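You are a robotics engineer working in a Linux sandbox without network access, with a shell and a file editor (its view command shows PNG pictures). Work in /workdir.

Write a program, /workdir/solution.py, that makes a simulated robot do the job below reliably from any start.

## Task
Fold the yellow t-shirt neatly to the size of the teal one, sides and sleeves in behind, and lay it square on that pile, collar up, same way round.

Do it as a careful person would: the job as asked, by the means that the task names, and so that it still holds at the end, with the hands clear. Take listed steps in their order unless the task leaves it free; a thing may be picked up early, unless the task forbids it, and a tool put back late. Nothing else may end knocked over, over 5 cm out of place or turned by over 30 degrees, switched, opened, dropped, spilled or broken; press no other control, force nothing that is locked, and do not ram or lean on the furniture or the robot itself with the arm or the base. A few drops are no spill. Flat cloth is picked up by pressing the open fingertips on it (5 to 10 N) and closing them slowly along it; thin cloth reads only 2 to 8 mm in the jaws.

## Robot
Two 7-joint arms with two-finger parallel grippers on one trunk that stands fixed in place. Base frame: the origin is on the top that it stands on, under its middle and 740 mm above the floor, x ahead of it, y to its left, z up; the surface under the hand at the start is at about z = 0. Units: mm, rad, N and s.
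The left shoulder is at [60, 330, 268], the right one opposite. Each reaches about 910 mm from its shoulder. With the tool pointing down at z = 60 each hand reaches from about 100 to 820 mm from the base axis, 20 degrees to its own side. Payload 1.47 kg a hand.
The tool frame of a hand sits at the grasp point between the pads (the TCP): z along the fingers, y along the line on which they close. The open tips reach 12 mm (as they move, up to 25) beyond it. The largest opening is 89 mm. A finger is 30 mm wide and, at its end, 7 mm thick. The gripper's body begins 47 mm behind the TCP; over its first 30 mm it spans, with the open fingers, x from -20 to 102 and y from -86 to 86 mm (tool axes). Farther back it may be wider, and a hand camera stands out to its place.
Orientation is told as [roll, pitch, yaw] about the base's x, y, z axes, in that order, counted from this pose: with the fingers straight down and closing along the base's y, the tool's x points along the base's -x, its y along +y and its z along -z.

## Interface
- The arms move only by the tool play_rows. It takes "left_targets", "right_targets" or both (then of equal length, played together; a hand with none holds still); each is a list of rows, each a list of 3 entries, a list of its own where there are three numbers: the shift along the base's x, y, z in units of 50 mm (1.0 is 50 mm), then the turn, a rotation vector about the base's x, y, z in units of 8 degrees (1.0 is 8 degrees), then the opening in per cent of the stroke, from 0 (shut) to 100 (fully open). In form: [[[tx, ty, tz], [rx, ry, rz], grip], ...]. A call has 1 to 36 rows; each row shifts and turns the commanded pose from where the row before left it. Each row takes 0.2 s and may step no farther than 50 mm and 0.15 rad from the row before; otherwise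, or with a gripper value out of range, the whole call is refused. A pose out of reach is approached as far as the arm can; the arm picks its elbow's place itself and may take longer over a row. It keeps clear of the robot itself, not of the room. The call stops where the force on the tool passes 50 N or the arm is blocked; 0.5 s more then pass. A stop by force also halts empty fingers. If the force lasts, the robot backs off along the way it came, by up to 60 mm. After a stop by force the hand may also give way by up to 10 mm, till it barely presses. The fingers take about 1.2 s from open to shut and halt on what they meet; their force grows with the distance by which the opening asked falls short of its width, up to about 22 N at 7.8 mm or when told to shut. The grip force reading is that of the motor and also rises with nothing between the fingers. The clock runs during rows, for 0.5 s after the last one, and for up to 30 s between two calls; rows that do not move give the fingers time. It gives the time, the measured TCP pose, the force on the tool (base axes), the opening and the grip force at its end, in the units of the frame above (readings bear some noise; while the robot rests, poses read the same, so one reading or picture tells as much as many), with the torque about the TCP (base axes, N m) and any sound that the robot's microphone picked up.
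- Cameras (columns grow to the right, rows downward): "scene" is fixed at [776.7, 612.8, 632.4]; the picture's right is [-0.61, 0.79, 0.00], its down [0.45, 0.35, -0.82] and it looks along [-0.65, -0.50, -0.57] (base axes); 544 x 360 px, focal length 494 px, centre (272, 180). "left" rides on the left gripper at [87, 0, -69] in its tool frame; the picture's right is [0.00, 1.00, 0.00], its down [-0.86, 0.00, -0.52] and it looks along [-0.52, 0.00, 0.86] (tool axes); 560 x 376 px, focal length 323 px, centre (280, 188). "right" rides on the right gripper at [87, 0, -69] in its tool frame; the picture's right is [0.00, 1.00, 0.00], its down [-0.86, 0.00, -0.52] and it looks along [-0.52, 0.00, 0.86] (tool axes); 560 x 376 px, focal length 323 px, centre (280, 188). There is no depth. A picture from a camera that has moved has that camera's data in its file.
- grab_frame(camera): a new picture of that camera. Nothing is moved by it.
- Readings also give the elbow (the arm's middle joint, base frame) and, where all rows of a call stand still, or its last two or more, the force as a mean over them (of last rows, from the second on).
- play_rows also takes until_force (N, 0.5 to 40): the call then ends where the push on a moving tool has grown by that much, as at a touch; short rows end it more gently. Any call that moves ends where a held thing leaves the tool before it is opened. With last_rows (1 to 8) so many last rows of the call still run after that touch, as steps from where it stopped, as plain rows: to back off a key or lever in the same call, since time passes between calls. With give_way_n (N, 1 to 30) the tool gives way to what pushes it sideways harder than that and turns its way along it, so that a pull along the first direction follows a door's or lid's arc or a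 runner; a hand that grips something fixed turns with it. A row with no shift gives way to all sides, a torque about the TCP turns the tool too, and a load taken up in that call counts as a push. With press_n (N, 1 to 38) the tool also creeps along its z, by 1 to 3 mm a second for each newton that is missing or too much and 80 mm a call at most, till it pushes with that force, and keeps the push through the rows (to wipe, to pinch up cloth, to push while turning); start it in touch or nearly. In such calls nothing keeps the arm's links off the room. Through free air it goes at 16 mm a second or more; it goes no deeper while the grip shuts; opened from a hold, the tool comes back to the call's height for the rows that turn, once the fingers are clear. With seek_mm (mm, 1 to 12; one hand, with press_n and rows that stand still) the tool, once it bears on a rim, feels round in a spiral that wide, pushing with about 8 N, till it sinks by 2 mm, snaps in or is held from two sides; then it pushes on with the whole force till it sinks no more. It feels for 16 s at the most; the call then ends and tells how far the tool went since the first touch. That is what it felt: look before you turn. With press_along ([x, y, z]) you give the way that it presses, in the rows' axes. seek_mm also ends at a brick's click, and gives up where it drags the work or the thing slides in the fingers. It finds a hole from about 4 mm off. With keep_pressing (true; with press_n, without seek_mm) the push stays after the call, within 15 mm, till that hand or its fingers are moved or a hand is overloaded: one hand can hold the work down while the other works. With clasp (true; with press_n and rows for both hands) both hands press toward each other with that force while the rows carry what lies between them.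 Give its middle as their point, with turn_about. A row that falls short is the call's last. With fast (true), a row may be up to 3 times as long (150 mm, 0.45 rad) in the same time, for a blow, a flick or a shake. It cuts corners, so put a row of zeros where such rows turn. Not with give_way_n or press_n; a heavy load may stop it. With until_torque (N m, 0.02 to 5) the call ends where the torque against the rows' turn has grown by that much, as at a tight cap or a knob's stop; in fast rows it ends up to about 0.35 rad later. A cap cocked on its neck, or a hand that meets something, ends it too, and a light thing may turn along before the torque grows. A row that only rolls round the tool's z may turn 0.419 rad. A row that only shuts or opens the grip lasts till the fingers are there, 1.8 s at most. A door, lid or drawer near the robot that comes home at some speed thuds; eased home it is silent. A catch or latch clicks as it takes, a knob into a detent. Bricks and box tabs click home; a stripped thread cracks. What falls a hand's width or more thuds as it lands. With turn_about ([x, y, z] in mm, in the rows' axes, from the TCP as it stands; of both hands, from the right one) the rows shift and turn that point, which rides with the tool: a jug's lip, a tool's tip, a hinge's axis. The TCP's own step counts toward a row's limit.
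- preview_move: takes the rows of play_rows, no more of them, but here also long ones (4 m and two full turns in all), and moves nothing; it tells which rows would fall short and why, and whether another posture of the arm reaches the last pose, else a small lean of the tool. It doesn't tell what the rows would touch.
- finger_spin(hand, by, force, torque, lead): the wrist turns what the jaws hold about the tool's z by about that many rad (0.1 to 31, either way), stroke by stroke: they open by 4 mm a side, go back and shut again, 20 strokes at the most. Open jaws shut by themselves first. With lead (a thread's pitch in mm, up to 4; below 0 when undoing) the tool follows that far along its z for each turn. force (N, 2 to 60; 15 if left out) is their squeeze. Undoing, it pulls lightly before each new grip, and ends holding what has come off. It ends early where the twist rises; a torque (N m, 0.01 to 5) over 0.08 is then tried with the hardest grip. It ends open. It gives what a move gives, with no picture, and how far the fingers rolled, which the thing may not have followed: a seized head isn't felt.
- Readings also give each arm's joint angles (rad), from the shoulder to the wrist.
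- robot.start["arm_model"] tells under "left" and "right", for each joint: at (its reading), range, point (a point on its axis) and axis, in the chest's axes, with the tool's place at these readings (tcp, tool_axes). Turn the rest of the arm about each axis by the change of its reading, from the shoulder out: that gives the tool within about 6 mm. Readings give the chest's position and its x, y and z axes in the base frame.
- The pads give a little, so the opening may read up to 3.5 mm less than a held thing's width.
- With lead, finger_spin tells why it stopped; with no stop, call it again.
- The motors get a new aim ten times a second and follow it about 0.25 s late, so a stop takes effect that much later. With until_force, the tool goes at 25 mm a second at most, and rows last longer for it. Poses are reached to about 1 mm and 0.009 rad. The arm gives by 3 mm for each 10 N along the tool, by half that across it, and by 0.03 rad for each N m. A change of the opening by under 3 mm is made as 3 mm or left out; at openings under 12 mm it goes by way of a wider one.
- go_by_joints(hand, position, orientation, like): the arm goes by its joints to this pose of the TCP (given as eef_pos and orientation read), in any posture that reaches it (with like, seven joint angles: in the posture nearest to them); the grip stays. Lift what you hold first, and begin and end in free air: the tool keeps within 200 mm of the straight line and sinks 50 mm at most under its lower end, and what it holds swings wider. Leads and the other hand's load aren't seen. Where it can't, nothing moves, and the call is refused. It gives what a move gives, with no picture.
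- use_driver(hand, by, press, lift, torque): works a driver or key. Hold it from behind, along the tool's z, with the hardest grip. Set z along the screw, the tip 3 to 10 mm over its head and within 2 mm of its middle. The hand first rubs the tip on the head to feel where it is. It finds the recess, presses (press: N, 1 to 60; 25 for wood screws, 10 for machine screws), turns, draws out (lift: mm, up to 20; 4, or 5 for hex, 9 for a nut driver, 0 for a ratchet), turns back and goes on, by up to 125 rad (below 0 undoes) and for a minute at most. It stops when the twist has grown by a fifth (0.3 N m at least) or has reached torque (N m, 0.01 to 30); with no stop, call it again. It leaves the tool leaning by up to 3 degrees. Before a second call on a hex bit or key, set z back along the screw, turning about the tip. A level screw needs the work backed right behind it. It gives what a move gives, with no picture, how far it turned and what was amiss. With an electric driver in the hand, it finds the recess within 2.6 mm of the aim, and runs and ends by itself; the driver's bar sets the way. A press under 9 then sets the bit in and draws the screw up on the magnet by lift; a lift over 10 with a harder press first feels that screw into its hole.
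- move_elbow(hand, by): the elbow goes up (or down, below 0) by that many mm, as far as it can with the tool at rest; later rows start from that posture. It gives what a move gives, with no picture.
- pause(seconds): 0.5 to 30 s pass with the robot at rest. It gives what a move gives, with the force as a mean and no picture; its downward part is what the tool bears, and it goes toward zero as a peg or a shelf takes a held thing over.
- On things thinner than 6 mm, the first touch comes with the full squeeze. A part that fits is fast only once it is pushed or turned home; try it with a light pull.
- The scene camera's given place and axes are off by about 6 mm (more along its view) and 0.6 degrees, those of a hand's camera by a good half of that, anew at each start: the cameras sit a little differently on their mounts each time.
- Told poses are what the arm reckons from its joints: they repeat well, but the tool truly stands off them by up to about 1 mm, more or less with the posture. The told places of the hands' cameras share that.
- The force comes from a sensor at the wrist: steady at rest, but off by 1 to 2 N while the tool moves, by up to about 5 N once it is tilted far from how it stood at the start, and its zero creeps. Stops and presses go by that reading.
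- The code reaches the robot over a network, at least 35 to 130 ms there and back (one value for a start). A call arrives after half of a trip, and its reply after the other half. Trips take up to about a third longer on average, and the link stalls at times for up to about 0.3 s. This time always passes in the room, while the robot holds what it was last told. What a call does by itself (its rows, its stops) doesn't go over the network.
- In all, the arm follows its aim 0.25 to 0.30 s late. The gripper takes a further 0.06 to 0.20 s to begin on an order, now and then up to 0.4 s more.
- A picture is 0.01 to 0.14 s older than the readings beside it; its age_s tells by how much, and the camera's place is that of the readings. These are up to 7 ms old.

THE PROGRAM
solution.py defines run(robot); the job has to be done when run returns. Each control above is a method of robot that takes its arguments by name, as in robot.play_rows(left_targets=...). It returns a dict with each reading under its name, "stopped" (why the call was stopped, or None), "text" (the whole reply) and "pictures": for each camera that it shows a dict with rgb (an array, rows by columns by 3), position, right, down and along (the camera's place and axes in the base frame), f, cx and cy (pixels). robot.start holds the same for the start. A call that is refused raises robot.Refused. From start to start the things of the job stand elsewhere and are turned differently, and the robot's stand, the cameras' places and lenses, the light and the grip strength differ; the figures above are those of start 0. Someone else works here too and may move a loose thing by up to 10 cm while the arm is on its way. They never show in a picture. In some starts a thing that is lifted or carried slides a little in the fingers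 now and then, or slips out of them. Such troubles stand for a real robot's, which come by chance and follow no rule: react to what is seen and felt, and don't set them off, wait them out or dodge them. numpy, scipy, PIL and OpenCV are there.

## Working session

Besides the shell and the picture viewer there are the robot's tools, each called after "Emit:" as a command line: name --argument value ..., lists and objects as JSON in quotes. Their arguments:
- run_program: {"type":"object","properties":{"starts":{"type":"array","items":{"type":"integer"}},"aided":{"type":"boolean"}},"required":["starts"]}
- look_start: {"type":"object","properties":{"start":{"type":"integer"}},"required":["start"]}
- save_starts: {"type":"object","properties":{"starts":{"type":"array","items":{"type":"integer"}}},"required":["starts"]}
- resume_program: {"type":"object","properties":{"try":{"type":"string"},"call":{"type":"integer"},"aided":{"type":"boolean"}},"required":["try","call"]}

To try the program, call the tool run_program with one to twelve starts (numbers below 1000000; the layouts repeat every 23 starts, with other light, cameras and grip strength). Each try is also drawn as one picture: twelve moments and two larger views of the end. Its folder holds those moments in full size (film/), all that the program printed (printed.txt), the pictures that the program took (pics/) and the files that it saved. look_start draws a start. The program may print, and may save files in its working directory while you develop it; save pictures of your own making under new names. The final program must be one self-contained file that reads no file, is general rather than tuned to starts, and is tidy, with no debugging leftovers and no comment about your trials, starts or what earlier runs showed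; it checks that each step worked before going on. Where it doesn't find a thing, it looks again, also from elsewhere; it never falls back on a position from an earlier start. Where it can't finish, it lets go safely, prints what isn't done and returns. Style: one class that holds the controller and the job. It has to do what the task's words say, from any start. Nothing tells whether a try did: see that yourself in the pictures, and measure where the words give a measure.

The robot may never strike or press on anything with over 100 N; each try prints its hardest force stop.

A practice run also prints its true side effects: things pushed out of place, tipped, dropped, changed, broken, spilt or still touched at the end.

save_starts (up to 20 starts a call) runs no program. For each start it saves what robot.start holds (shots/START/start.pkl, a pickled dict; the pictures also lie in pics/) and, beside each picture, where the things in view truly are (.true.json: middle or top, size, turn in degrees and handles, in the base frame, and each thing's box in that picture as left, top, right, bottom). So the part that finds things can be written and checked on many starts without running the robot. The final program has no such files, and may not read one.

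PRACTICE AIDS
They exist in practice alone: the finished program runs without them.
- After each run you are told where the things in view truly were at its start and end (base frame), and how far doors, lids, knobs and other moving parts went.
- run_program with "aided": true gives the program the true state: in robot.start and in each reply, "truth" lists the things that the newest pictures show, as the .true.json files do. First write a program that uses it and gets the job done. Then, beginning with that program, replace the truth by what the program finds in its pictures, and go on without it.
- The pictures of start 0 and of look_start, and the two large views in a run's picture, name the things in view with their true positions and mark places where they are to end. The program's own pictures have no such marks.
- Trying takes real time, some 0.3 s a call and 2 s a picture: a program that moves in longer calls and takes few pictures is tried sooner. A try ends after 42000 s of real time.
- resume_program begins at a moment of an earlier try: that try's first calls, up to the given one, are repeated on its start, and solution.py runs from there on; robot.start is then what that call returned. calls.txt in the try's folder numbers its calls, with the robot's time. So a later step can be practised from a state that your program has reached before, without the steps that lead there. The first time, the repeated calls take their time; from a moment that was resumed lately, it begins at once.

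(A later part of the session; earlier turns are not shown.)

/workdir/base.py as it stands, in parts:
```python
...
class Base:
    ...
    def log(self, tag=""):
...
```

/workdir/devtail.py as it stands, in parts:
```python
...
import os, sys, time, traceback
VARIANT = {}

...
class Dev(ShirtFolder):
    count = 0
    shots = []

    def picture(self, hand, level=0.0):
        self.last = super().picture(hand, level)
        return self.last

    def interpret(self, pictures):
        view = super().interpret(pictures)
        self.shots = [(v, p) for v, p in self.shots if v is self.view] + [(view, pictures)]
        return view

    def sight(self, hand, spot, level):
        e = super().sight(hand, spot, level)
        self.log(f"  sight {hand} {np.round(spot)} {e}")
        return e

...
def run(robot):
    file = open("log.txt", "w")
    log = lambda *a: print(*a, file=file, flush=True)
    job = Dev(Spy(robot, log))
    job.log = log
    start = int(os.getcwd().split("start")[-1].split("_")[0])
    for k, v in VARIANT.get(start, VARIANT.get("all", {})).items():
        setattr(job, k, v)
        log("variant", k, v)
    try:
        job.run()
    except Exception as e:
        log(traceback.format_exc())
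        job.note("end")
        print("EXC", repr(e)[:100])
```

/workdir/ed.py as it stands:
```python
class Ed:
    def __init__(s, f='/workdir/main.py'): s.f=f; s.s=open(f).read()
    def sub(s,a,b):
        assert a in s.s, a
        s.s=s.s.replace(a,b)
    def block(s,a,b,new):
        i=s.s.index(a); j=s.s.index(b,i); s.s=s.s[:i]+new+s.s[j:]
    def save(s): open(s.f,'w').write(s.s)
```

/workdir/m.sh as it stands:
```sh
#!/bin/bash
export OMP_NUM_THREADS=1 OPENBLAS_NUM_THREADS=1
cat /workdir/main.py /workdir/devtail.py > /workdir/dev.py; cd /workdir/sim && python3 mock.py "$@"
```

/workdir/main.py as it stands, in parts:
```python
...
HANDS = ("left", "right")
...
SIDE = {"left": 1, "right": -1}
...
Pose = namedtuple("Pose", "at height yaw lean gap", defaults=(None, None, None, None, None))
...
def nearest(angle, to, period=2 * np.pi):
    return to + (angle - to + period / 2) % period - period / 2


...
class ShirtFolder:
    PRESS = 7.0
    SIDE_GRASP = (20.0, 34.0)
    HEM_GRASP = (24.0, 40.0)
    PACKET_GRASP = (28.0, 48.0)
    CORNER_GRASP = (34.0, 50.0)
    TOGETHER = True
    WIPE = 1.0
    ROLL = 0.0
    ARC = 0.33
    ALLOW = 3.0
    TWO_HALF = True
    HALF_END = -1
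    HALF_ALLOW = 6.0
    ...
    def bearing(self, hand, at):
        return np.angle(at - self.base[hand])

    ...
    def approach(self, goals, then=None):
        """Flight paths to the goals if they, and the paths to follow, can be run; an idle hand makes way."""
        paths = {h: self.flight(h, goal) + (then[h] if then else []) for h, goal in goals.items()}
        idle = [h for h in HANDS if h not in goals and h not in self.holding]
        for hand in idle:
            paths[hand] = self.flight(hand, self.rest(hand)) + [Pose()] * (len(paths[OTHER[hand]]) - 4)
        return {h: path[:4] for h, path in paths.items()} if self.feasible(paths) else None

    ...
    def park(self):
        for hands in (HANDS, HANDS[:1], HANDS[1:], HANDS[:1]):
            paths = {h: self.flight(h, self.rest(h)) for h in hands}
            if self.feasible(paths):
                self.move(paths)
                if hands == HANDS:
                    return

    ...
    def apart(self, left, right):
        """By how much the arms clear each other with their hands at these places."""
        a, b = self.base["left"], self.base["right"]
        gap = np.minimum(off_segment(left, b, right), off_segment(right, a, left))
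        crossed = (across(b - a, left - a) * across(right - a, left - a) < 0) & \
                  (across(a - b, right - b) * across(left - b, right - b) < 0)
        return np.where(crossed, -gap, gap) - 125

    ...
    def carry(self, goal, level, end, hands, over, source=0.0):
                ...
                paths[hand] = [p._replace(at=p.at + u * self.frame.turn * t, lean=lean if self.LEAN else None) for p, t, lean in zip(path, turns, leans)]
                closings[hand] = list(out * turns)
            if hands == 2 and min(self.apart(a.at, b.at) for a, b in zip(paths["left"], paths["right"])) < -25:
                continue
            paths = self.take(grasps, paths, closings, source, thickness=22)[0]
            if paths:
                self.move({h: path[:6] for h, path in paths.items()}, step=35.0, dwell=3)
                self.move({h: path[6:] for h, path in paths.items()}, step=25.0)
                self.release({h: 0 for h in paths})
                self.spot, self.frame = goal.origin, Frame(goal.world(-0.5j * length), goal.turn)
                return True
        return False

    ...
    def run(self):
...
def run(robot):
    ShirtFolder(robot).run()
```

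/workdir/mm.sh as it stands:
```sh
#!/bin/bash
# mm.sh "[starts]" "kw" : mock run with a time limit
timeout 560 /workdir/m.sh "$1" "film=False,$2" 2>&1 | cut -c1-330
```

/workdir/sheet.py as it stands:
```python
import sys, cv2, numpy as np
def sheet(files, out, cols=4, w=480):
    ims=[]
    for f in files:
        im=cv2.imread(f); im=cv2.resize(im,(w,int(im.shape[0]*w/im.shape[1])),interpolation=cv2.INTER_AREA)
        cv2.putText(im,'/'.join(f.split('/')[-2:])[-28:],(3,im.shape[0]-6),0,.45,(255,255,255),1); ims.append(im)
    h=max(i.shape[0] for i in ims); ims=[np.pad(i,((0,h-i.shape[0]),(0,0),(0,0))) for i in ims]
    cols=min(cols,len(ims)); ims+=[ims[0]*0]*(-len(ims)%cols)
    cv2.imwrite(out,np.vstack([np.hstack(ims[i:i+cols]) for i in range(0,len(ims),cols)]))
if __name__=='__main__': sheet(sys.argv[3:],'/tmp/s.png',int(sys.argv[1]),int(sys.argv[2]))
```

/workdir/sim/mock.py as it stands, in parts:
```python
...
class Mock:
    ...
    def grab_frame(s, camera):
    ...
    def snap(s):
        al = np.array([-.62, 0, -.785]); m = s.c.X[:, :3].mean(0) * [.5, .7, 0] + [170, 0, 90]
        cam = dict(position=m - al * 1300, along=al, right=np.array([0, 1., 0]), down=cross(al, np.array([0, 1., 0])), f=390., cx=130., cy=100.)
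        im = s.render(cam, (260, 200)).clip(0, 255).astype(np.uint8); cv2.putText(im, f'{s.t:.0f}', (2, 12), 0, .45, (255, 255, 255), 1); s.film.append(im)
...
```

```bash
cd /workdir && sed -n 60,260p sim/mock.py | cut -c1-260
```

```text
        s.pile = np.array(lay[5:7], float); s.pyaw = np.radians(lay[7]); s.pu = np.array([np.cos(s.pyaw), np.sin(s.pyaw)]); s.pv = np.array([s.pu[1], -s.pu[0]])
        s.c = c = CL.Cloth(c=c or s.rng.uniform(17, 23))
        c.O = np.array([[*s.tc, *s.tu, *s.th, -20, 20, 3, .45], [*s.pile, *s.pu, 94, 114, 11, 31, 9, .7], [0, 0, 1, 0, 45, 45, 0, 265, 44, .3],
                        [60, 330, 1, 0, 58, 58, 0, 265, 57, .3], [60, -330, 1, 0, 58, 58, 0, 265, 57, .3], [0, 0, 1, 0, 4000, 4000, -790, 50, 3, .5]], float)
        s.t = 0.; s.awake = 1.; s.active = 0.; s.calls = 0; s.film = []; s.warn = []; s.previews = 0
        s.err = {k: (rv(s.rng.normal(0, .005, 3)), s.rng.normal(0, 2.5, 3), s.rng.uniform(.85, 1.1) * s.rng.uniform(.95, 1.05, 3)) for k in (*HANDS, 'scene')}
        if flat is None: s.heap(np.array(lay[3:5], float))
        else:
            x, y, a, face = flat; a = np.radians(a); v = np.array([np.cos(a), np.sin(a)]); u = np.array([v[1], -v[0]]) * face
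            c.X[:, :2] = [x, y] + np.outer(c.uv[:, 0], u) + np.outer(c.uv[:, 1] - 218, v); c.X[:, 2] = 2.1
        s.start = s.reply(None); s.start['arm_model'] = s.model
    def heap(s, at):
        c = s.c; f = f'/tmp/heap{s.rng.integers(40)}.npy'; turn = s.rng.uniform(0, 6.28)
        if not os.path.exists(f):
            r = np.random.default_rng(int(f[9:-4])); O = c.O; c.O = np.array([[0, 0, 1, 0, 3000, 3000, -50, 50, 3, .5]], float)
            c.X[:, :2] = c.uv; c.X[:, 2] = 2
            for rep in range(2):
                k = r.integers(c.n); c.W[k] = 0; x0 = c.X[k].copy(); d = r.normal(0, 30, 2)
                for j in range(260): c.G[k] = x0 + [*(d * np.sin(j / 14)), np.interp(j, [0, 110, 140, 260], [0, 540, 540, 70]), 0]; c.step()
                c.W[k] = 1
                for j in range(40): c.step()
            np.save(f, c.X); c.O = O
        X = np.load(f); X[:, :2] -= (X[:, :2].min(0) + X[:, :2].max(0)) / 2
        for k in range(300):
            Y = X.copy(); Y[:, :3] = X[:, :3] @ rv([0, 0, turn + k]).T; Y[:, :2] += at + s.rng.normal(0, k / 2, 2); P = Y[:, :2]
            on = (abs((P - s.pile) @ s.pu) < 97) & (abs((P - s.pile) @ s.pv) < 117)
            if not on.any() and min(np.linalg.norm(P - o, axis=1).min() for o in ((0, 0), (60, 330), (60, -330))) > 66: break
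        c.X[:] = Y; c.U[:] = 0
        for j in range(25): c.step()
    def surface(s, p):
        d = p[:2] - s.pile
        if abs(d @ s.pu) < 97 and abs(d @ s.pv) < 117: return 42.
        d = p[:2] - s.tc
        return 0. if abs(d @ s.tu) < s.th[0] and abs(d @ s.tv) < s.th[1] else -740.
    def tips(s, h):
        w = s.w[h] / 2 + 3.5
        return [s.p[h] + s.R[h] @ [0, k * w, tipz(s.w[h])] for k in (-1, 1)]
    def under(s, h, tip):
        y = s.R[h][:2, 1] / (np.linalg.norm(s.R[h][:2, 1]) + 1e-9); d = s.c.X[:, :2] - tip[:2]
        return np.nonzero((abs(d @ y) < 6.5) & (abs(d @ [-y[1], y[0]]) < 17) & (s.c.X[:, 2] < tip[2] + 45) & (s.c.X[:, 2] > tip[2] - 45))[0]
    def depth(s, h):
        T = s.tips(h); lean = 15 * abs(s.R[h][2, 0])
        if min(t[2] for t in T) > 85: return [-50, -50]
        return [s.surface(t) + (len(s.under(h, t)) / 3.5 * 1.5 if s.held[h] is None else 3) - t[2] + lean for t in T]
    def tick(s, kw):
        c = s.c; s.t += .02; c.W[:] = 1; c.A[:, :3] = (0, 0, -9810); stop = None
        for h in HANDS:
            p, R = s.aim[h]; s.p[h] = s.p[h] + (p - s.p[h]) * .22; s.R[h] = rv(lg(R @ s.R[h].T) * .22) @ s.R[h]
            want = s.g[h] * .89; w0 = s.w[h]; s.w[h] += np.clip(want - w0, -1.48, 1.48)
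            D = s.depth(h); dep = max(D); s.force[h] = np.array([0, 0, max(dep, 0) * 3.3])
            if kw.get('press_n') and h in kw['hands']:
                dz = np.clip((dep * 3.3 - kw['press_n']) * .04, -.35, .6); s.aim[h][0][2] += dz; s.p[h][2] += dz
            if s.force[h][2] > 50: stop = f'the force on the {h} tool passed 50 N'
            L = (c.X[:, :3] - s.p[h]) @ s.R[h]; tz = tipz(s.w[h])
            if s.held[h] is not None:
                ids, loc, hw = s.held[h]; s.w[h] = max(s.w[h], hw)
                if s.w[h] > hw + 5: s.held[h] = None
                elif s.slips and s.p[h][2] > 80 and s.rng.random() < s.slips * .02:
                    s.held[h] = None; s.w[h] = 0; stop = f'the held thing left the {h} tool'; s.warn.append(f'{s.t:.0f} slip')
                else: c.W[ids] = 0; c.G[ids, :3] = s.p[h] + loc @ s.R[h].T + [0, 0, max(dep, 0)]; s.awake = 1.
                continue
            T = s.tips(h)
            if dep > .3:
                if s.stuck[h] is None:
                    s.stuck[h] = [(i, c.X[i, :3] - t * [1, 1, 0]) for t in T for i in [s.under(h, t)]]
                for (i, off), t, d in zip(s.stuck[h], T, D):
                    if d > -3 and len(i):
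                        z0 = s.surface(t) + 2; off[:, 2] -= np.minimum((off[:, 2] - z0).clip(0) * .05, 1) * (off[:, 2].max() - z0 > len(i) / 3.5 * 4)
                        c.W[i] = 0; c.G[i, :3] = t * [1, 1, 0] + off; s.awake = 1.
            else: s.stuck[h] = None
            if s.w[h] < w0 or (want < 2 and s.w[h] > 0):
                jaw = (abs(L[:, 0]) < 17) & (abs(L[:, 1]) < w0 / 2 + 2) & (L[:, 2] > -30) & (L[:, 2] < tz + 10) & (c.W > 0)
                if s.w[h] < 6 and dep > 0: jaw |= (c.W == 0) & (np.linalg.norm(L - [0, 0, tz], axis=1) < 20)
                if jaw.any():
                    s.awake = 1.; c.A[jaw, 2] = 90000 if dep > -2 else -9810; lim = max(s.w[h] / 2, 2)
                    c.X[jaw, :3] += np.outer(L[jaw, 1].clip(-lim, lim) - L[jaw, 1], s.R[h][:, 1])
                    hw = 5 + min(jaw.sum(), 40) * .35
                    if s.w[h] < hw:
                        ids = np.nonzero(jaw | ((c.W == 0) & (np.linalg.norm(L - [0, 0, tz], axis=1) < 24)))[0]
                        s.held[h] = (ids, (c.X[ids, :3] - s.p[h] - [0, 0, max(dep, 0)]) @ s.R[h], hw); s.stuck[h] = None; s.w[h] = hw
        if all(s.held[h] is not None for h in HANDS):
            a, b = s.held['left'][0], s.held['right'][0]
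            over = (np.linalg.norm(c.X[a][:, None] - c.X[b], axis=2) - np.linalg.norm(c.uv[a][:, None] - c.uv[b], axis=2)).max()
            d = s.p['left'] - s.p['right']; d /= np.linalg.norm(d); F = max(over + 8, 0) * .35
            s.force['left'] -= d * F; s.force['right'] += d * F
            if over > 45: s.held['left'] = None; s.w['left'] = 0; stop = 'the held thing left the left tool'; s.warn.append(f'{s.t:.0f} torn out')
        if s.awake > 0:
            c.step(); s.active += .02; s.awake = .6 if abs(c.U).max() > 60 and s.awake < .6 else s.awake - .02
            if s.awake <= 0: c.U[:] = 0
        if s.awake > 0 and round(s.t / .02) % 40 == 0 and s.out: s.snap()
        return stop
    def check(s, rows, kw, long=False):
        json.dumps([rows, kw]); n = {len(v) for v in rows.values()}
        if len(n) != 1 or not 1 <= min(n) <= 36: raise s.Refused('rows')
        k = 3 if kw.get('fast') else 1
        for h, v in rows.items():
            for d, w, g in v:
                if not 0 <= g <= 100 or not np.isfinite(d + w).all(): raise s.Refused('grip')
                if not long and (np.linalg.norm(d) > k + 1e-9 or np.linalg.norm(w) * 8 > k * 8.59): raise s.Refused('row too long')
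        if long and max(sum(np.linalg.norm(r[0]) for r in v) for v in rows.values()) > 80: raise s.Refused('over 4 m')
        return min(n)
    def trouble(s, q, miss):
        for h in HANDS:
            if h in miss and (miss[h][0] > 3 or miss[h][1] > .03): return f'{h}: stretched or joint at its end {np.round(q[h], 2).tolist()} short by {miss[h][0]:.0f} mm'
        B = {h: s.arm[h].balls(q[h], s.w[h]) for h in HANDS}
        if gap(B['left'], B['right']) < 12: return 'the arm would meet the other arm'
        for h in HANDS:
            if gap(B[h][5:], MAST) < 12: return f"{h}: the arm would meet the robot's body"
            if gap(B[h][-10:], B[h][:5]) < 12: return f"{h}: the arm would meet its own base"
    def preview_move(s, left_targets=None, right_targets=None):
        rows = {h: v for h, v in zip(HANDS, (left_targets, right_targets)) if v is not None}; n = s.check(rows, {}, True); s.previews += 1
        q = dict(s.q); aim = {h: (s.p[h], s.R[h]) for h in HANDS}; s.t += .1
        for k in range(n):
            m = int(max(max(np.linalg.norm(v[k][0]) / 1.5, np.linalg.norm(v[k][1]) / 3) for v in rows.values())) + 1
            for j in range(m):
                miss = {}
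                for h, v in rows.items():
                    aim[h] = (aim[h][0] + np.array(v[k][0]) * 50 / m, rv(np.radians(v[k][1]) * 8 / m) @ aim[h][1]); q[h], *miss[h] = s.arm[h].ik(q[h], *aim[h])
                t = s.trouble(q, miss)
                if t: return dict(text=f'would fall short: row {k + 1} ({t})', stopped=None)
        return dict(text='every row is in reach', stopped=None)
    def play_rows(s, left_targets=None, right_targets=None, **kw):
        rows = {h: v for h, v in zip(HANDS, (left_targets, right_targets)) if v is not None}; n = s.check(rows, kw); kw['hands'] = list(rows); stop = None
        f0 = {h: s.force[h].copy() for h in HANDS}
        for k in range(n):
            q, miss, goal = dict(s.q), {}, {}
            for h, v in rows.items():
                goal[h] = (np.array(v[k][0]) * 50., np.radians(v[k][1]) * 8)
                q[h], *miss[h] = s.arm[h].ik(q[h], s.aim[h][0] + goal[h][0], rv(goal[h][1]) @ s.aim[h][1])
            t = s.trouble(q, miss)
            if t: s.warn.append(f'{s.t:.0f} {t} {np.round(s.p["left"])} {np.round(s.p["right"])}'); stop = 'blocked: ' + t; break
            s.q = q; m = 10; far = max(np.linalg.norm(g[0]) for g in goal.values())
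            if kw.get('until_force'): m = max(10, int(far / .5))
            if far == 0 and not any(g[1].any() for g in goal.values()):
                m = max(10, int(max(abs(v[k][2] - s.g[h]) * .89 for h, v in rows.items()) / 1.48))
            for h, v in rows.items(): s.g[h] = v[k][2]
            for j in range(m):
                for h in rows: s.aim[h] = (s.aim[h][0] + goal[h][0] / m, rv(goal[h][1] / m) @ s.aim[h][1])
                stop = s.tick(kw)
                if kw.get('until_force') and not stop:
                    for h in rows:
                        if goal[h][0].any() and np.linalg.norm(s.force[h] - f0[h]) > kw['until_force']:
                            stop = f'stopped in row {k + 1} ({h} hand): the force on the tool changed by as much as asked'
                if stop: break
            if stop:
                if '50 N' in stop: s.warn.append(f'{s.t:.0f} {stop}')
                for h in rows: s.aim[h] = (s.p[h] + [0, 0, 15 * ('50 N' in stop)], s.R[h])
                break
        for j in range(25): s.tick(kw)
        return s.reply(stop)
    def pause(s, seconds):
        for j in range(int(seconds / .02)): s.tick({})
        return s.reply(None)
    def reply(s, stop):
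        s.calls += 1; r = dict(stopped=stop, text=stop or '', time=round(s.t, 1), pictures={})
        for h in HANDS:
            r[h + '_eef_pos'] = np.round(s.p[h], 1).tolist(); r[h + '_orientation'] = np.round(Rot.from_matrix(s.R[h] @ DOWN).as_euler('xyz'), 3).tolist()
            r[h + '_contact_force'] = np.round(s.force[h], 1).tolist(); r[h + '_gripper_width'] = round(float(s.w[h] * (.7 if s.held[h] else 1)), 1)
            r[h + '_grasp_force'] = 20. if s.g[h] < 3 else 0.; r[h + '_joint angles'] = np.round(s.q[h], 3).tolist()
        return r
    def render(s, cam, size, skip=None):
        w, hh = size; u, v = np.meshgrid(np.arange(w) + .5, np.arange(hh) + .5)
        d = (cam['along'] + ((u - cam['cx']) / cam['f'])[..., None] * cam['right'] + ((v - cam['cy']) / cam['f'])[..., None] * cam['down']).astype(np.float32)
        dz = np.minimum(d[..., 2], -1e-3); Z = -cam['position'][2] / dz; P = cam['position'][:2] + d[..., :2] * Z[..., None] - s.tc
        a, b = P @ s.tu, P @ s.tv; on = (abs(a) < s.th[0]) & (abs(b) < s.th[1])
        im = np.where(on[..., None], np.float32([205, 158, 100]) * (1 + WOOD[(a + 500).astype(int) % 1000, (b + 1000).astype(int) % 2000])[..., None], np.float32([140, 105, 58])); Z = np.where(on, Z, 1e8)
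        V, T, C = [], [], []
        def box(c, R, half, col): T.append(BOXT + 8 * len(V)); V.append(c + (BOXV * half) @ R.T); C.extend([np.array(col) * k for k in np.repeat([.8, .85, .7, .75, .9, 1], 2)])
        def rod(a, b, r, col):
            z = (b - a) / np.linalg.norm(b - a); x = cross(z, np.array([.01, 1, .02])); x /= np.linalg.norm(x)
            for q in np.linspace(a, b, 7)[1::2]: box(q, np.c_[x, cross(z, x), z], (r, r, np.linalg.norm(b - a) / 6), col)
        Rp = np.array([[*s.pu, 0], [*s.pv, 0], [0, 0, 1]]).T
        box(np.r_[s.pile + s.pv * 8, 10], Rp, (94, 108, 10), (200, 195, 180)); box(np.r_[s.pile + s.pv * 10, 31], Rp, (94, 104, 10.9), (35, 115, 100)); box(np.r_[s.pile - s.pv * 100, 31], Rp, (52, 14, 10.9), (35, 115, 100))
        rod(np.array([0, 0, 0.]), np.array([0, 0, 90.]), 42, (60, 60, 65)); rod(np.array([10, 0, 90.]), np.array([-50, 0, 700.]), 16, (70, 70, 85))
        for h in HANDS:
            x, R, Pj, A = s.arm[h].fk(s.q[h]); x, R = s.p[h], s.R[h]
            for a_, b_, r in ((Pj[0] * [1, 1, 0], Pj[0], 48), (Pj[0], Pj[3], 42), (Pj[3], Pj[5], 36), (Pj[5], Pj[6], 36)) + (() if h == skip else ((Pj[6], x - R[:, 2] * 60, 38),)): skip == 'arms' or rod(a_, b_, r, (225, 215, 195))
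            for k in (-1, 1) * int(skip != 'arms' or x[2] < s.c.X[:, 2].max() + 120): box(x + R @ [0, k * (s.w[h] / 2 + 4), tipz(s.w[h]) - 32], R, (15, 4, 32), (25, 23, 22))
            if h != skip != 'arms': box(x + R @ [87, 0, -75], R, (14, 18, 14), (25, 23, 22))
        Zb, ID, _ = CL.draw(cam, np.vstack(V), np.vstack(T), size); m = Zb < Z; im[m] = np.array(C)[ID[m]]; Z = np.minimum(Z, Zb)
        m &= (ID == 22) | (ID == 23); Q = cam['position'][:2] + d[m][:, :2] * Zb[m][:, None] - s.pile
        im[m] = CL.TEX[2, (Q @ s.pv + 114).astype(int).clip(0, 449), (Q @ s.pu + 260).astype(int).clip(0, 519)]
        Zc, m, col = CL.shade(s.c, cam, size); k = Zc[m] < Z[m]; m[m] = k; im[m] = col[k]
        return im
    def grab_frame(s, camera):
        s.t += .1
        if camera == 'scene': cam = dict(s.scene); size = (544, 360)
        else:
            R = s.R[camera]; size = (560, 376)
            cam = dict(position=s.p[camera] + R @ [87, 0, -69], right=R[:, 1].copy(), down=R @ [-.857, 0, -.515], along=R @ [-.515, 0, .857], f=323., cx=280., cy=188.)
        E, t, gain = s.err[camera]; true = dict(cam, position=cam['position'] + t, **{k: E @ cam[k] for k in ('right', 'down', 'along')})
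        im = cv2.GaussianBlur(s.render(true, size, camera), (0, 0), .7) * gain + s.rng.normal(0, 2, (size[1], size[0], 3))
        cam['rgb'] = im.clip(0, 255).astype(np.uint8); r = s.reply(None); r['pictures'] = {camera: cam}
        cv2.imwrite(f'pic{s.t:05.0f}{camera[0]}.jpg', cam['rgb'][..., ::-1])
        return r
    def snap(s):
        al = np.array([-.62, 0, -.785]); m = s.c.X[:, :3].mean(0) * [.5, .7, 0] + [170, 0, 90]
        cam = dict(position=m - al * 1300, along=al, right=np.array([0, 1., 0]), down=cross(al, np.array([0, 1., 0])), f=390., cx=130., cy=100.)
        im = s.render(cam, (260, 200)).clip(0, 255).astype(np.uint8); cv2.putText(im, f'{s.t:.0f}', (2, 12), 0, .45, (255, 255, 255), 1); s.film.append(im)
    def verdict(s):
        c = s.c; d = c.X[:, :2] - s.pile; u, v = d @ s.pu, d @ s.pv; k = c.at(0, 10); sun = c.at(0, 140)
```

```bash
cd /workdir && sed -n 260,300p sim/mock.py | cut -c1-300; ls runs/006_start20 runs/006_start20/pics | head -60; head -c 1500 runs/006_start20/calls.txt; grep -h -m2 "lies_open" -r runs/006_start20/*.txt | cut -c1-900
```

```text
        c = s.c; d = c.X[:, :2] - s.pile; u, v = d @ s.pu, d @ s.pv; k = c.at(0, 10); sun = c.at(0, 140)
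        near = np.linalg.norm(c.X[:, :2] - c.X[sun, :2], axis=1) < 10
        cam = dict(position=np.r_[s.pile, 5000.], right=np.r_[s.pu, 0], down=np.r_[s.pv, 0], along=np.array([0, 0, -1.]), f=4950., cx=200, cy=200)
        Z, m, col = CL.shade(c, cam, (400, 400)); red = int(((col[:, 0] > 2 * col[:, 1])).sum())
        e = np.array([u.min() + 94, u.max() - 94, v.min() + 114, v.max() - 114])
        ok = abs(e).max() < 25 and abs(e[1] - e[0]) < 25 and abs(e[3] - e[2]) < 25 and red > 1200 and abs(u[k]) < 25 and v[k] < -75 and m.sum() > .82 * np.ptp(u) * np.ptp(v)
        return bool(ok), dict(edges=e.round().tolist(), neck=[round(u[k]), round(v[k] + 114)], top=round(c.X[:, 2].max()), red=red, fill=round(float(m.sum() / np.ptp(u) / np.ptp(v)), 2))
def run(start, src='/workdir/dev.py', film=True, env={}, **kw):
    out = f'/tmp/mock/start{start}'; os.makedirs(out, exist_ok=True); os.chdir(out); os.system('rm -f *.png *.txt *.npz *.jpg')
    t0 = time.time(); m = Mock(start, out if film else None, **kw); g = dict(__name__='solution')
    import contextlib, traceback
    with open('printed.txt', 'w') as f, contextlib.redirect_stdout(f):
        try:
            exec(compile(open(src).read(), src, 'exec'), g); g.update(env); g['run'](m)
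        except BaseException: traceback.print_exc(file=f); m.warn.append('CRASH ' + traceback.format_exc()[-400:])
    m.snap(); F = m.film
    for i in range(0, len(F), 49):
        G = F[i:i + 49]; G += [F[0] * 0] * (-len(G) % 7)
        cv2.imwrite(f'film{i // 49}.png', np.vstack([np.hstack(G[j:j + 7]) for j in range(0, len(G), 7)])[..., ::-1])
    ok, v = m.verdict(); last = open('printed.txt').read().strip().split('\n')[-1][:90]
    return f'{start} L{start % 23} {"OK  " if ok else "FAIL"} t={m.t:.0f} act={m.active:.0f} prev={m.previews} wall={time.time() - t0:.0f} {v} | {last} | {m.warn[:3]}'
def _one(a): return run(a[0], **a[1])
if __name__ == '__main__':
    from multiprocessing import Pool
    cv2.setNumThreads(1); kw = eval('dict(' + (sys.argv[2] if len(sys.argv) > 2 else '') + ')')
    with Pool(2) as p:
        for line in p.imap_unordered(_one, [(s, kw) for s in eval(sys.argv[1])]): print(line, flush=True)
runs/006_start20:
calls.txt
film
film.png
log.txt
pics
printed.txt
solution.py

runs/006_start20/pics:
000_left.json
000_left.png
000_right.json
000_right.png
000_scene.json
000_scene.png
003_left.json
003_left.png
004_right.json
004_right.png
033_left.json
033_left.png
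034_scene.json
034_scene.png
036_left.json
036_left.png
037_scene.json
037_scene.png
046_right.json
046_right.png
047_scene.json
047_scene.png
049_right.json
049_right.png
050_scene.json
050_scene.png
057_scene.json
057_scene.png
059_scene.json
059_scene.png
060_left.json
060_left.png
061_right.json
061_right.png
066_left.json
066_left.png
067_right.json
067_right.png
068_scene.json
068_scene.png
1 5.0 s play_rows
2 5.1 s grab_frame
3 5.2 s grab_frame
4 8.8 s play_rows
5 11.1 s play_rows
6 11.9 s play_rows
7 13.5 s play_rows
8 15.5 s play_rows
9 16.4 s play_rows
10 18.0 s play_rows
11 19.9 s play_rows
12 20.7 s play_rows
13 22.3 s play_rows
14 24.1 s play_rows
15 24.9 s play_rows
16 26.5 s play_rows
17 28.3 s play_rows
18 29.1 s play_rows
19 30.7 s play_rows
20 33.7 s play_rows
21 36.5 s play_rows
22 38.7 s play_rows
23 42.7 s play_rows
24 47.4 s play_rows
25 47.5 s grab_frame
26 47.5 s grab_frame
27 51.9 s play_rows
28 52.0 s grab_frame
29 52.0 s grab_frame
30 57.1 s play_rows
31 58.8 s play_rows
32 62.2 s play_rows
33 65.4 s play_rows
34 70.8 s play_rows
35 70.9 s grab_frame
36 70.9 s grab_frame
37 74.5 s play_rows
38 74.6 s grab_frame
39 74.6 s grab_frame
40 79.1 s play_rows
41 80.8 s play_rows
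42 84.2 s play_rows
43 88.6 s play_rows
44 88.7 s grab_frame
45 90.3 s play_rows
46 90.3 s grab_frame
47 90.4 s grab_frame
48 90.5 s grab_frame
49 94.7 s play_rows
50 96.9 s play_rows
51 100.9 s play_rows
52 101.0 s grab_frame
53 101.0 s grab_frame
54 101.1 s grab_frame
55 102.7 s pause
56 104.2 s pause
     T {'centre': [456.0, -63.0, 26.0], 'corners': [[345.0, 14.0, 7.0], [437.0, -176.0, 8.0], [571.0, -83.0, 5.0], [507.0, 24.0, 31.0]], 'top_z': 73.0, 'own_corners': [[437.0, -59.0, 1.0], [479.0, -111.0, 1.0], [505.0, -144.0, 5.0], [380.0, 1.0, 1.0]], 'lies_open': 0.24, 'neck': [472.0, -177.0, 1.0]}
     T {'centre': [456.0, -63.0, 26.0], 'corners': [[345.0, 14.0, 7.0], [437.0, -176.0, 8.0], [571.0, -83.0, 5.0], [507.0, 24.0, 31.0]], 'top_z': 73.0, 'own_corners': [[437.0, -59.0, 1.0], [479.0, -111.0, 1.0], [505.0, -144.0, 5.0], [380.0, 1.0, 1.0]], 'lies_open': 0.24, 'neck': [472.0, -177.0, 1.0]}
```

```bash
cd /workdir && python3 - <<'E'
from ed import Ed
e=Ed()
e.sub("    PACKET_GRASP = (28.0, 48.0)\n","    PACKET_GRASP = (45.0, 65.0)\n    PACKET_WIPE = 0.0\n")
e.sub("                self.release({h: 0 for h in paths})\n","                self.release({h: way * (depth + 10) * self.PACKET_WIPE for h in paths})\n")
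e.save()
e=Ed('/workdir/devtail.py')
e.sub('''    def sight(self, hand, spot, level):''','''    def snap(self, tag):
        shot = self.robot.grab_frame(camera="scene")["pictures"]["scene"]
        cv2.imwrite(f"scene{self.robot.n:03d}_{tag}.jpg", np.asarray(shot["rgb"], np.uint8)[..., ::-1], [1, 92])

    def move(self, paths, *a, **k):
        if time.time() - self.robot.t0 > self.CAP:
            raise TimeoutError
        super().move(paths, *a, **k)
        if self.holding:
            self.snap("held")

    def release(self, tabs):
        super().release(tabs)
        self.snap("free")

    def carry(self, *a, **k):
        done = super().carry(*a, **k)
        self.log(f"  carry {a[1:]} {done}")
        return done

    def sight(self, hand, spot, level):''')
e.sub("    count = 0\n","    count = 0\n    CAP = 10800\n")
e.save()
E
./mm.sh "[18,19]" "flat=(400,0,0,-1),c=20" ; grep -h -A1 NOTE /tmp/mock/start18/log.txt /tmp/mock/start19/log.txt | grep NOTE | cut -c1-220
```

```text
18 L18 FAIL t=447 act=8 prev=102 wall=27 {'edges': [-243.0, -31.0, -269.0, -27.0], 'neck': [-158, -248], 'top': 19, 'red': 0, 'fill': 0.22} | Not done: the yellow shirt does not lie folded on the pile. | ['55 the force on the right tool passed 50 N', '76 the force on the right tool passed 50 N', '97 the force on the right tool p
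19 L19 FAIL t=576 act=454 prev=68 wall=189 {'edges': [-467.0, -232.0, 12.0, 71.0], 'neck': [-149, 217], 'top': 49, 'red': 0, 'fill': 0.07} | Not done: the yellow shirt does not lie folded on the pile. | []
NOTE 1 spread score=1188.0 hems=[1.0, 1.0] sleeves=[1.0, 1.0] front=0.0 flat=1.0 ends=[] at (186+1j) -0
NOTE 2 fold folds=[1.0] misfit=42.81 box=[334.45, 433.5] at (187+1j) 0
NOTE 3 hitch the force on the right tool passed 50 N 
NOTE 4 fold folds=[1.0] misfit=44.92 box=[332.89, 434.54] at (182-3j) 0
NOTE 5 hitch the force on the right tool passed 50 N 
NOTE 6 fold folds=[1.0] misfit=44.69 box=[333.97, 434.51] at (182-3j) 0
NOTE 7 hitch the force on the right tool passed 50 N 
NOTE 8 fold folds=[1.0] misfit=44.66 box=[333.03, 433.09] at (182-2j) -0
NOTE 9 hitch the force on the right tool passed 50 N 
NOTE 10 fold folds=[1.0] misfit=45.0 box=[333.77, 434.51] at (182-3j) 0
NOTE 11 hitch the force on the right tool passed 50 N 
NOTE 12 fold folds=[1.0] misfit=44.66 box=[334.06, 434.22] at (182-3j) 0
NOTE 13 hitch the force on the right tool passed 50 N 
NOTE 14 fold folds=[1.0] misfit=44.49 box=[334.13, 432.91] at (182-3j) 0
NOTE 15 hitch the force on the right tool passed 50 N 
NOTE 16 fold folds=[1.0] misfit=44.58 box=[333.98, 434.9] at (182-3j) 0
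NOTE 17 hitch the force on the right tool passed 50 N 
NOTE 18 fold folds=[1.0] misfit=44.51 box=[334.23, 433.63] at (182-3j) 0
NOTE 19 hitch the force on the right tool passed 50 N 
NOTE 20 fold folds=[1.0] misfit=44.43 box=[333.41, 434.75] at (182-3j) 0
NOTE 21 hitch the force on the right tool passed 50 N 
NOTE 22 fold folds=[1.0] misfit=44.6 box=[334.23, 433.96] at (182-3j) 0
NOTE 23 hitch the force on the right tool passed 50 N 
NOTE 24 fold folds=[1.0] misfit=44.81 box=[333.54, 434.5] at (182-3j) 0
NOTE 25 hitch the force on the right tool passed 50 N 
NOTE 26 fold folds=[1.0] misfit=44.75 box=[333.87, 433.87] at (182-3j) 0
NOTE 27 hitch the force on the right tool passed 50 N 
NOTE 28 fold folds=[1.0] misfit=44.66 box=[334.21, 434.04] at (182-3j) 0
NOTE 29 hitch the force on the right tool passed 50 N 
NOTE 30 fold folds=[1.0] misfit=44.9 box=[333.79, 434.66] at (182-3j) 0
NOTE 31 hitch the force on the right tool passed 50 N 
NOTE 32 fold folds=[1.0] misfit=44.46 box=[334.03, 434.21] at (182-3j) 0
NOTE 33 hitch the force on the right tool passed 50 N 
NOTE 34 fold folds=[1.0] misfit=44.71 box=[334.06, 434.94] at (182-3j) 0
NOTE 35 hitch the force on the right tool passed 50 N 
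NOTE 36 fold folds=[1.0] misfit=44.36 box=[333.97, 434.59] at (182-3j) -0
NOTE 37 hitch the force on the right tool passed 50 N 
NOTE 38 fold folds=[1.0] misfit=44.54 box=[333.91, 433.44] at (182-3j) 0
NOTE 39 hitch the force on the right tool passed 50 N 
NOTE 1 spread score=780.0 hems=[1.0, 1.0] sleeves=[1.0, 0.0] front=0.0 flat=1.0 ends=[] at (186-0j) -0
NOTE 2 spread score=1084.0 hems=[1.0, 1.0] sleeves=[1.0, 1.0] front=0.0 flat=1.0 ends=[(650.5+4j), (699.4-274j)] at (267-207j) 10
NOTE 3 fold folds=[1.0] misfit=11.95 box=[330.64, 439.52] at (272-211j) 13
NOTE 4 fold folds=[1.0, -1.0] misfit=14.91 box=[198.17, 441.13] at (272-208j) 12
NOTE 5 fold folds=[1.0, -1.0, 0.0] misfit=76.7 box=[299.09, 238.69] at (738-121j) -169
NOTE 6 spread score=-144.0 hems=[0.0, 0.0] sleeves=[0.0, 0.0] front=0.0 flat=0.0 ends=[] at (683-312j) 40
NOTE 7 drawn score=496.83 ends=[(660.08-253.18j), (285.41+73.11j)]
NOTE 8 spread score=352.0 hems=[0.0, 0.0] sleeves=[0.0, 0.0] front=0.0 flat=0.0 ends=[(238.1+20.2j), (451.9-350.1j)] at (44-117j) 7
NOTE 9 drawn score=454.11 ends=[(643.3-222.03j), (207.31-95.03j)]
NOTE 10 drawn score=503.09 ends=[(657.59-254.77j), (198.03-50.08j)]
NOTE 11 spread score=272.0 hems=[0.0, 0.0] sleeves=[0.0, 0.0] front=0.0 flat=0.0 ends=[(254.1+18.5j), (466-348.5j)] at (49-163j) 10
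NOTE 12 drawn score=494.43 ends=[(664.25-243.63j), (251.99+29.33j)]
NOTE 13 spread score=232.0 hems=[0.0, 0.0] sleeves=[0.0, 0.0] front=0.0 flat=0.0 ends=[(256.3+14.7j), (463.8-344.7j)] at (516-169j) -168
NOTE 14 drawn score=499.31 ends=[(664.56-230.77j), (210-24.16j)]
NOTE 15 spread score=140.0 hems=[0.0, 0.0] sleeves=[0.0, 0.0] front=0.0 flat=0.0 ends=[(254.5+17.7j), (465.5-347.7j)] at (249-395j) 92
NOTE 16 drawn score=466.52 ends=[(635.26-228.23j), (213.63-28.56j)]
NOTE 17 spread score=356.0 hems=[0.0, 0.0] sleeves=[0.0, 0.0] front=0.0 flat=0.0 ends=[(256+15.2j), (464-345.2j)] at (37-160j) 7
NOTE 18 drawn score=473.67 ends=[(637.52-225.44j), (214.67-12j)]
NOTE 19 spread score=356.0 hems=[0.0, 0.0] sleeves=[0.0, 0.0] front=0.0 flat=0.0 ends=[(255.2+16.5j), (464.8-346.5j)] at (41-173j) 9
NOTE 20 drawn score=455.07 ends=[(633.75-225.26j), (211.33-56j)]
NOTE 21 drawn score=474.08 ends=[(668.71-224.62j), (222.61-64.17j)]
```

```bash
cd /tmp/mock/start19 && python3 /workdir/sheet.py 4 400 note02.png note03.png note04.png note05.png $(ls scene*.jpg | sed -n 5,12p) && grep -n -B14 "NOTE 5 " log.txt | cut -c1-240
```

```text
53-  #82 preview fold_half/flip/take/plan_take/approach/feasible: would fall short: row 4 (the arm would meet the other arm)
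54-  #83 preview fold_half/flip/take/plan_take/approach/feasible: would fall short: row 4 (the arm would meet the other arm)
55-  #85 [13|105.1] fold_half/flip/take n=22 L[273, -140, 99] F[0, 0, 0] w40.0/0 R[297, -266, 99] F[0, 0, 0] w40.0/0
56-  sight right (297-266j) (-4+0j)
57-  sight left (272-140j) (-4-4j)
58-  #88 [13|106.2] fold_half/flip/take n=2 L[269, -144, 37] F[0, 0, 0] w40.0/0 R[293, -266, 37] F[0, 0, 0] w40.0/0
59-  #89 [13|107.1] step/fold_half/flip/take/pinch n=2 L[269, -144, 26] F[0, 0, 6] w40.0/0 R[293, -266, 25] F[0, 0, 6] w40.0/0
60-  #90 [14|109.0] step/fold_half/flip/take/pinch n=7 L[285, -141, 25] F[1, -3, 7] w5.5/20 R[309, -263, 25] F[-1, 3, 7] w5.5/20
61-  #91 [16|113.5] step/fold_half/flip n=20 L[659, -59, 44] F[1, -3, 0] w5.5/20 R[691, -181, 44] F[-1, 3, 0] w5.5/20
62-  #93 [16|114.5] flip/release/release n=2 L[659, -59, 44] F[0, 0, 0] w30.0/0 R[691, -181, 44] F[0, 0, 0] w30.0/0
63-  #94 [16|116.0] flip/release/release n=5 L[694, -51, 119] F[0, 0, 0] w30.0/0 R[726, -173, 119] F[0, 0, 0] w30.0/0
64-  #97 [16|120.5] find_pile/find_pile/fly n=19 L[307, 238, 352] F[0, 0, 0] w89.0/0 R[259, -568, 324] F[0, 0, 0] w89.0/0
65-  pile (353+221j) yaw 83 size (189+230j) edges [(0, np.float64(746.0)), (90, np.float64(486.0))]
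66-  #100 [16|124.2] step/look/fly n=15 L[259, 568, 324] F[0, 0, 0] w89.0/0 R[552, -154, 522] F[0, 0, 0] w89.0/0
67:NOTE 5 fold folds=[1.0, -1.0, 0.0] misfit=76.7 box=[299.09, 238.69] at (738-121j) -169
```

View /tmp/s.png

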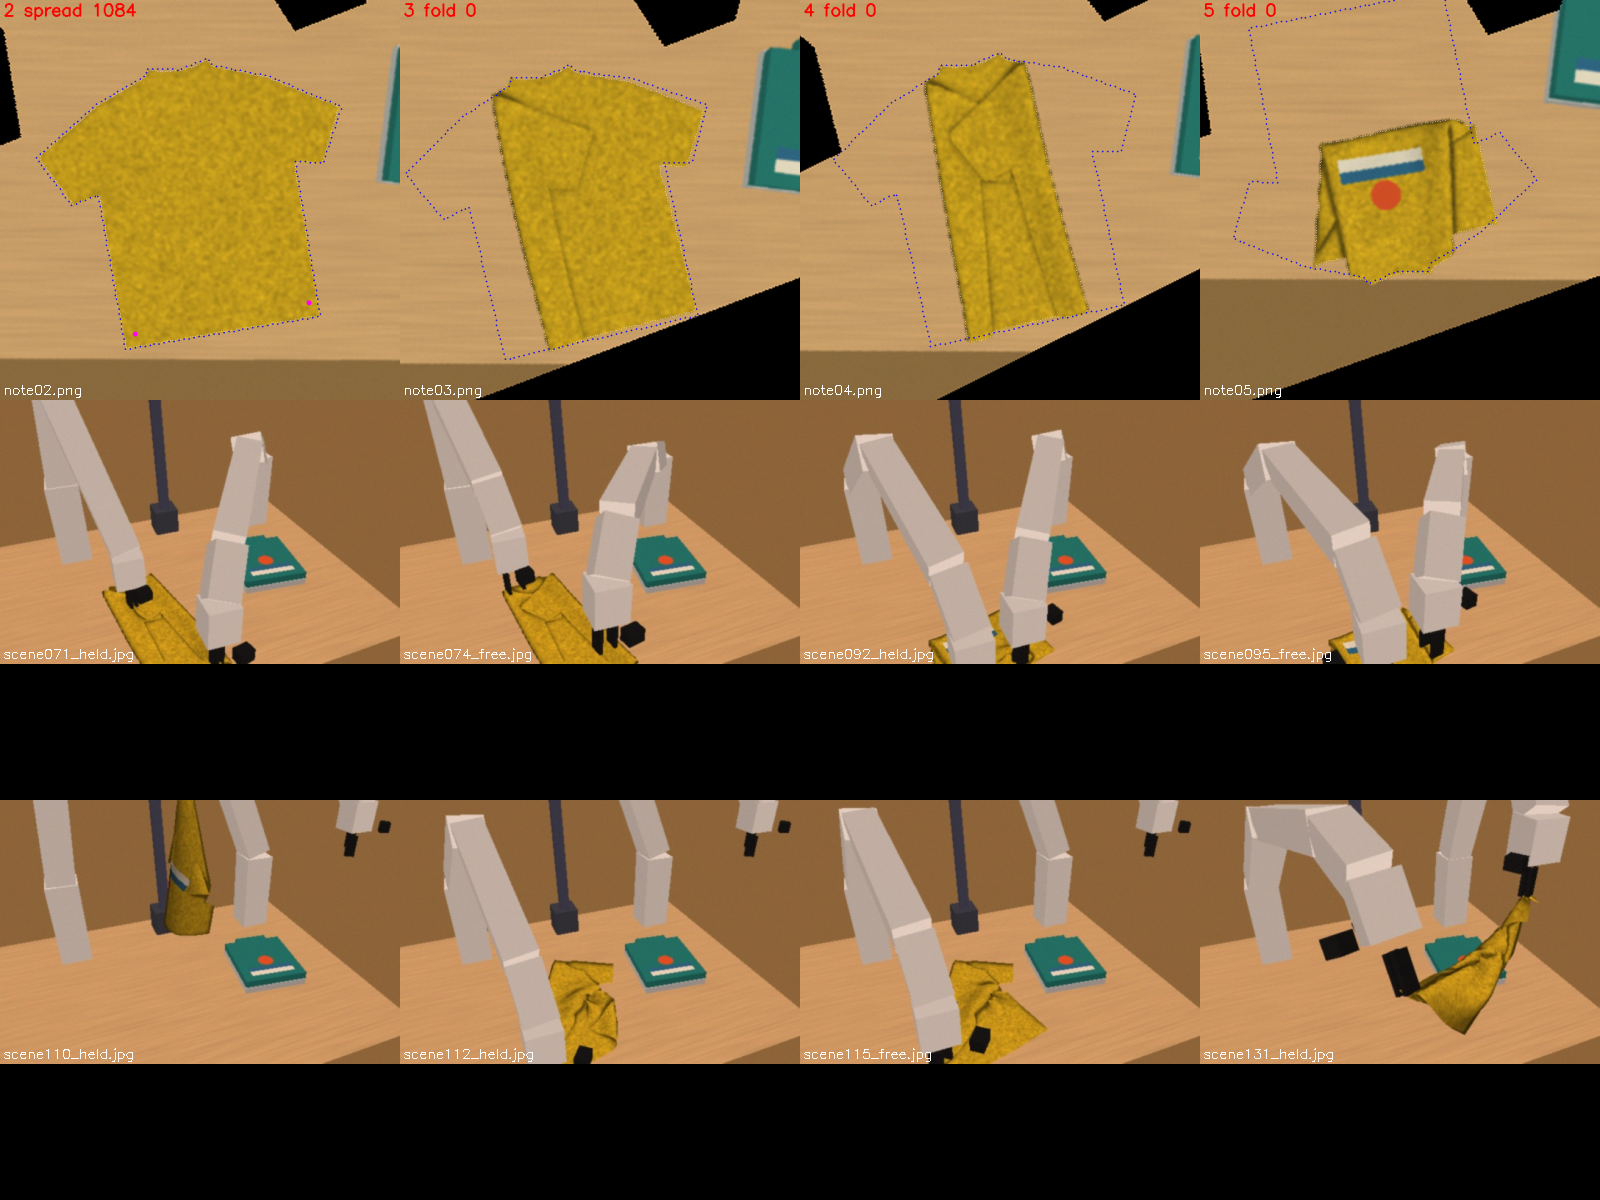

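```bash
cd /workdir && python3 - <<'E'
from ed import Ed
e=Ed('/workdir/devtail.py')
e.sub('''    try:
        job.run()''','''    try:
        if getattr(job, "SCAN", None):
            job.park()
            for centre in job.SCAN:
                for angle in (0, 30, -30, 55, -55):
                    line, out = 1j * np.exp(1j * np.radians(angle)), []
                    for flips in ((0, 0), (1, 1)):
                        best = None
                        for s in (200, 170, 150, 135, 120, 105):
                            goals = {h: Pose(centre + SIDE[h] * line * s / 2, 30.0, nearest(np.angle(SIDE[h] * line) + f * np.pi, job.bearing(h, centre)), None, 40.0) for h, f in zip(HANDS, flips)}
                            if not job.approach(goals):
                                break
                            best = s
                        out.append(best)
                    log("SCAN", centre, angle, out, [round(float(job.apart(centre + line * s / 2, centre - line * s / 2))) for s in (out[0] or 0,)])
        job.run()''')
e.save()
V={
 20:dict(HALF_END=-1,STACK=(1,)),
 18:dict(HALF_END=1,STACK=(2,1),SCAN=[400,600]),
 19:dict(HALF_END=-1,HALF_ARC=.18,STACK=(2,1),ARC=.25),
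 2:dict(HALF_END=1,STACK=(1,),TOGETHER=False),
 3:dict(HALF_END=-1,STACK=(1,),PACKET_GRASP=(60.,80.),PACKET_WIPE=1.,WIPE=0.),
 14:dict(HALF_END=1,STACK=(1,),PACKET_GRASP=(60.,80.),PACKET_WIPE=1.,SCAN=[400+200j,560+150j]),
 10:dict(HALF_END=-1,HALF_ARC=.18,STACK=(1,),PACKET_GRASP=(32.,52.),ARC=.42),
 11:dict(HALF_END=1,STACK=(1,),PACKET_GRASP=(32.,52.),SIDE_GRASP=(15.,30.),HALF_WIPE=0.),
 0:dict(HALF_END=-1,HALF_ARC=.42,STACK=(1,),PACKET_WIPE=1.,ARC=.25),
 15:dict(HALF_END=1,STACK=(1,),END=1,PACKET_GRASP=(60.,80.),SIDE_GRASP=(26.,42.)),
 16:dict(HALF_END=-1,HEM_GRASP=(36.,52.),STACK=(1,),PRESS=9.),
 13:dict(HALF_END=1,STACK=(1,),PACKET_WIPE=1.,SIDE_GRASP=(26.,42.),HALF_ARC=.22),
}
for v in V.values(): v['MISFIT']=150.
s=open('main.py').read()+open('devtail.py').read().replace("VARIANT = {}","VARIANT = "+repr(V))
open('solution.py','w').write(s)
E
cd sim && OMP_NUM_THREADS=1 timeout 560 python3 mock.py "[18,14]" "film=False,src='/workdir/solution.py'" | cut -c1-330; grep -h SCAN /tmp/mock/start18/log.txt | head -12
```

```text
18 L18 FAIL t=594 act=491 prev=135 wall=200 {'edges': [-74.0, 95.0, -196.0, -191.0], 'neck': [-152, -186], 'top': 47, 'red': 0, 'fill': 0.29} | Not done: the yellow shirt does not lie folded on the pile. | []
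14 L14 FAIL t=625 act=560 prev=141 wall=222 {'edges': [-716.0, -463.0, 132.0, 197.0], 'neck': [-781, 238], 'top': 38, 'red': 0, 'fill': 0.0} | Not done: the yellow shirt does not lie folded on the pile. | []
variant SCAN [400, 600]
SCAN 400 0 [120, None] [-5]
SCAN 400 30 [120, None] [-5]
SCAN 400 -30 [120, None] [-5]
SCAN 400 55 [120, None] [-11]
SCAN 400 -55 [120, None] [-11]
SCAN 600 0 [120, None] [-5]
SCAN 600 30 [120, None] [-5]
SCAN 600 -30 [120, None] [-5]
SCAN 600 55 [120, None] [-19]
SCAN 600 -55 [120, None] [-19]
```

```bash
cd /tmp/mock && grep -h NOTE start18/log.txt | cut -c1-170 | head -12; grep -h NOTE start14/log.txt | cut -c1-170 | head -12; python3 /workdir/sheet.py 6 270 $(ls start18/note*.png | head -12) $(ls start14/note*.png | head -12)
```

```text
NOTE 1 spread score=-1232.0 hems=[0.0, 0.0] sleeves=[0.0, 0.0] front=0.0 flat=0.0 ends=[] at (685-188j) 72
NOTE 2 drawn score=392.26 ends=[(310.51+392.82j), (258.67+4j)]
NOTE 3 drawn score=500.39 ends=[(331.64+410.24j), (171.56-63.85j)]
NOTE 4 spread score=756.0 hems=[0.0, 1.0] sleeves=[1.0, 1.0] front=0.0 flat=0.0 ends=[(278.39+87.38j), (351.6-327.4j)] at (502+50j) -130
NOTE 5 spread score=108.0 hems=[0.0, 0.0] sleeves=[0.0, 0.0] front=0.0 flat=0.0 ends=[(249.8+4.7j), (320.3-394.8j)] at (240-239j) 133
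NOTE 6 drawn score=459.46 ends=[(643.81-164.19j), (227.15+29.44j)]
NOTE 7 drawn score=473.33 ends=[(351.71+373.9j), (424.68-93.77j)]
NOTE 8 spread score=320.0 hems=[0.0, 0.0] sleeves=[0.0, 0.0] front=0.0 flat=0.0 ends=[(280.8+74j), (349.2-314.1j)] at (471-125j) 178
NOTE 9 drawn score=460.36 ends=[(644.55-196.34j), (228.57+0.85j)]
NOTE 10 drawn score=476.12 ends=[(302.55+396.78j), (301.01-79.33j)]
NOTE 11 spread score=380.0 hems=[0.0, 0.0] sleeves=[0.0, 0.0] front=0.0 flat=0.0 ends=[(278.3+87.8j), (351.7-327.8j)] at (119-351j) 34
NOTE 12 drawn score=443.98 ends=[(331.68+401.47j), (169.75-11.92j)]
NOTE 1 spread score=-2108.0 hems=[0.0, 0.0] sleeves=[0.0, 0.0] front=0.0 flat=0.0 ends=[] at (427+245j) 16
NOTE 2 drawn score=490.57 ends=[(508.1+295.27j), (399.18-183.06j)]
NOTE 3 spread score=312.0 hems=[0.0, 0.0] sleeves=[0.0, 0.0] front=0.0 flat=0.0 ends=[(590.7+202.5j), (519.3-202.5j)] at (806+163j) -152
NOTE 4 drawn score=490.08 ends=[(495.13+284.67j), (450-203.33j)]
NOTE 5 spread score=340.0 hems=[0.0, 0.0] sleeves=[0.0, 0.0] front=0.0 flat=0.0 ends=[(570+205.3j), (570-205.4j)] at (792+190j) -145
NOTE 6 drawn score=458.77 ends=[(478.89+273.11j), (392.13-177.38j)]
NOTE 7 drawn score=502.72 ends=[(313.24+285.75j), (457.5-195.83j)]
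NOTE 8 spread score=352.0 hems=[0.0, 0.0] sleeves=[0.0, 0.0] front=0.0 flat=0.0 ends=[(517.9+209.9j), (592-210j)] at (848-113j) 169
NOTE 9 drawn score=504.93 ends=[(493.5+287.74j), (334.23-191.41j)]
NOTE 10 spread score=196.0 hems=[0.0, 0.0] sleeves=[0.0, 0.0] front=0.0 flat=0.0 ends=[(591.9+224.6j), (518.1-194.5j)] at (590+266j) -61
NOTE 11 drawn score=494.81 ends=[(498.85+268.49j), (307.56-187.85j)]
NOTE 12 spread score=272.0 hems=[0.0, 0.0] sleeves=[0.0, 0.0] front=0.0 flat=0.0 ends=[(581.4+166.1j), (438.6-226.1j)] at (458+73j) -74
```

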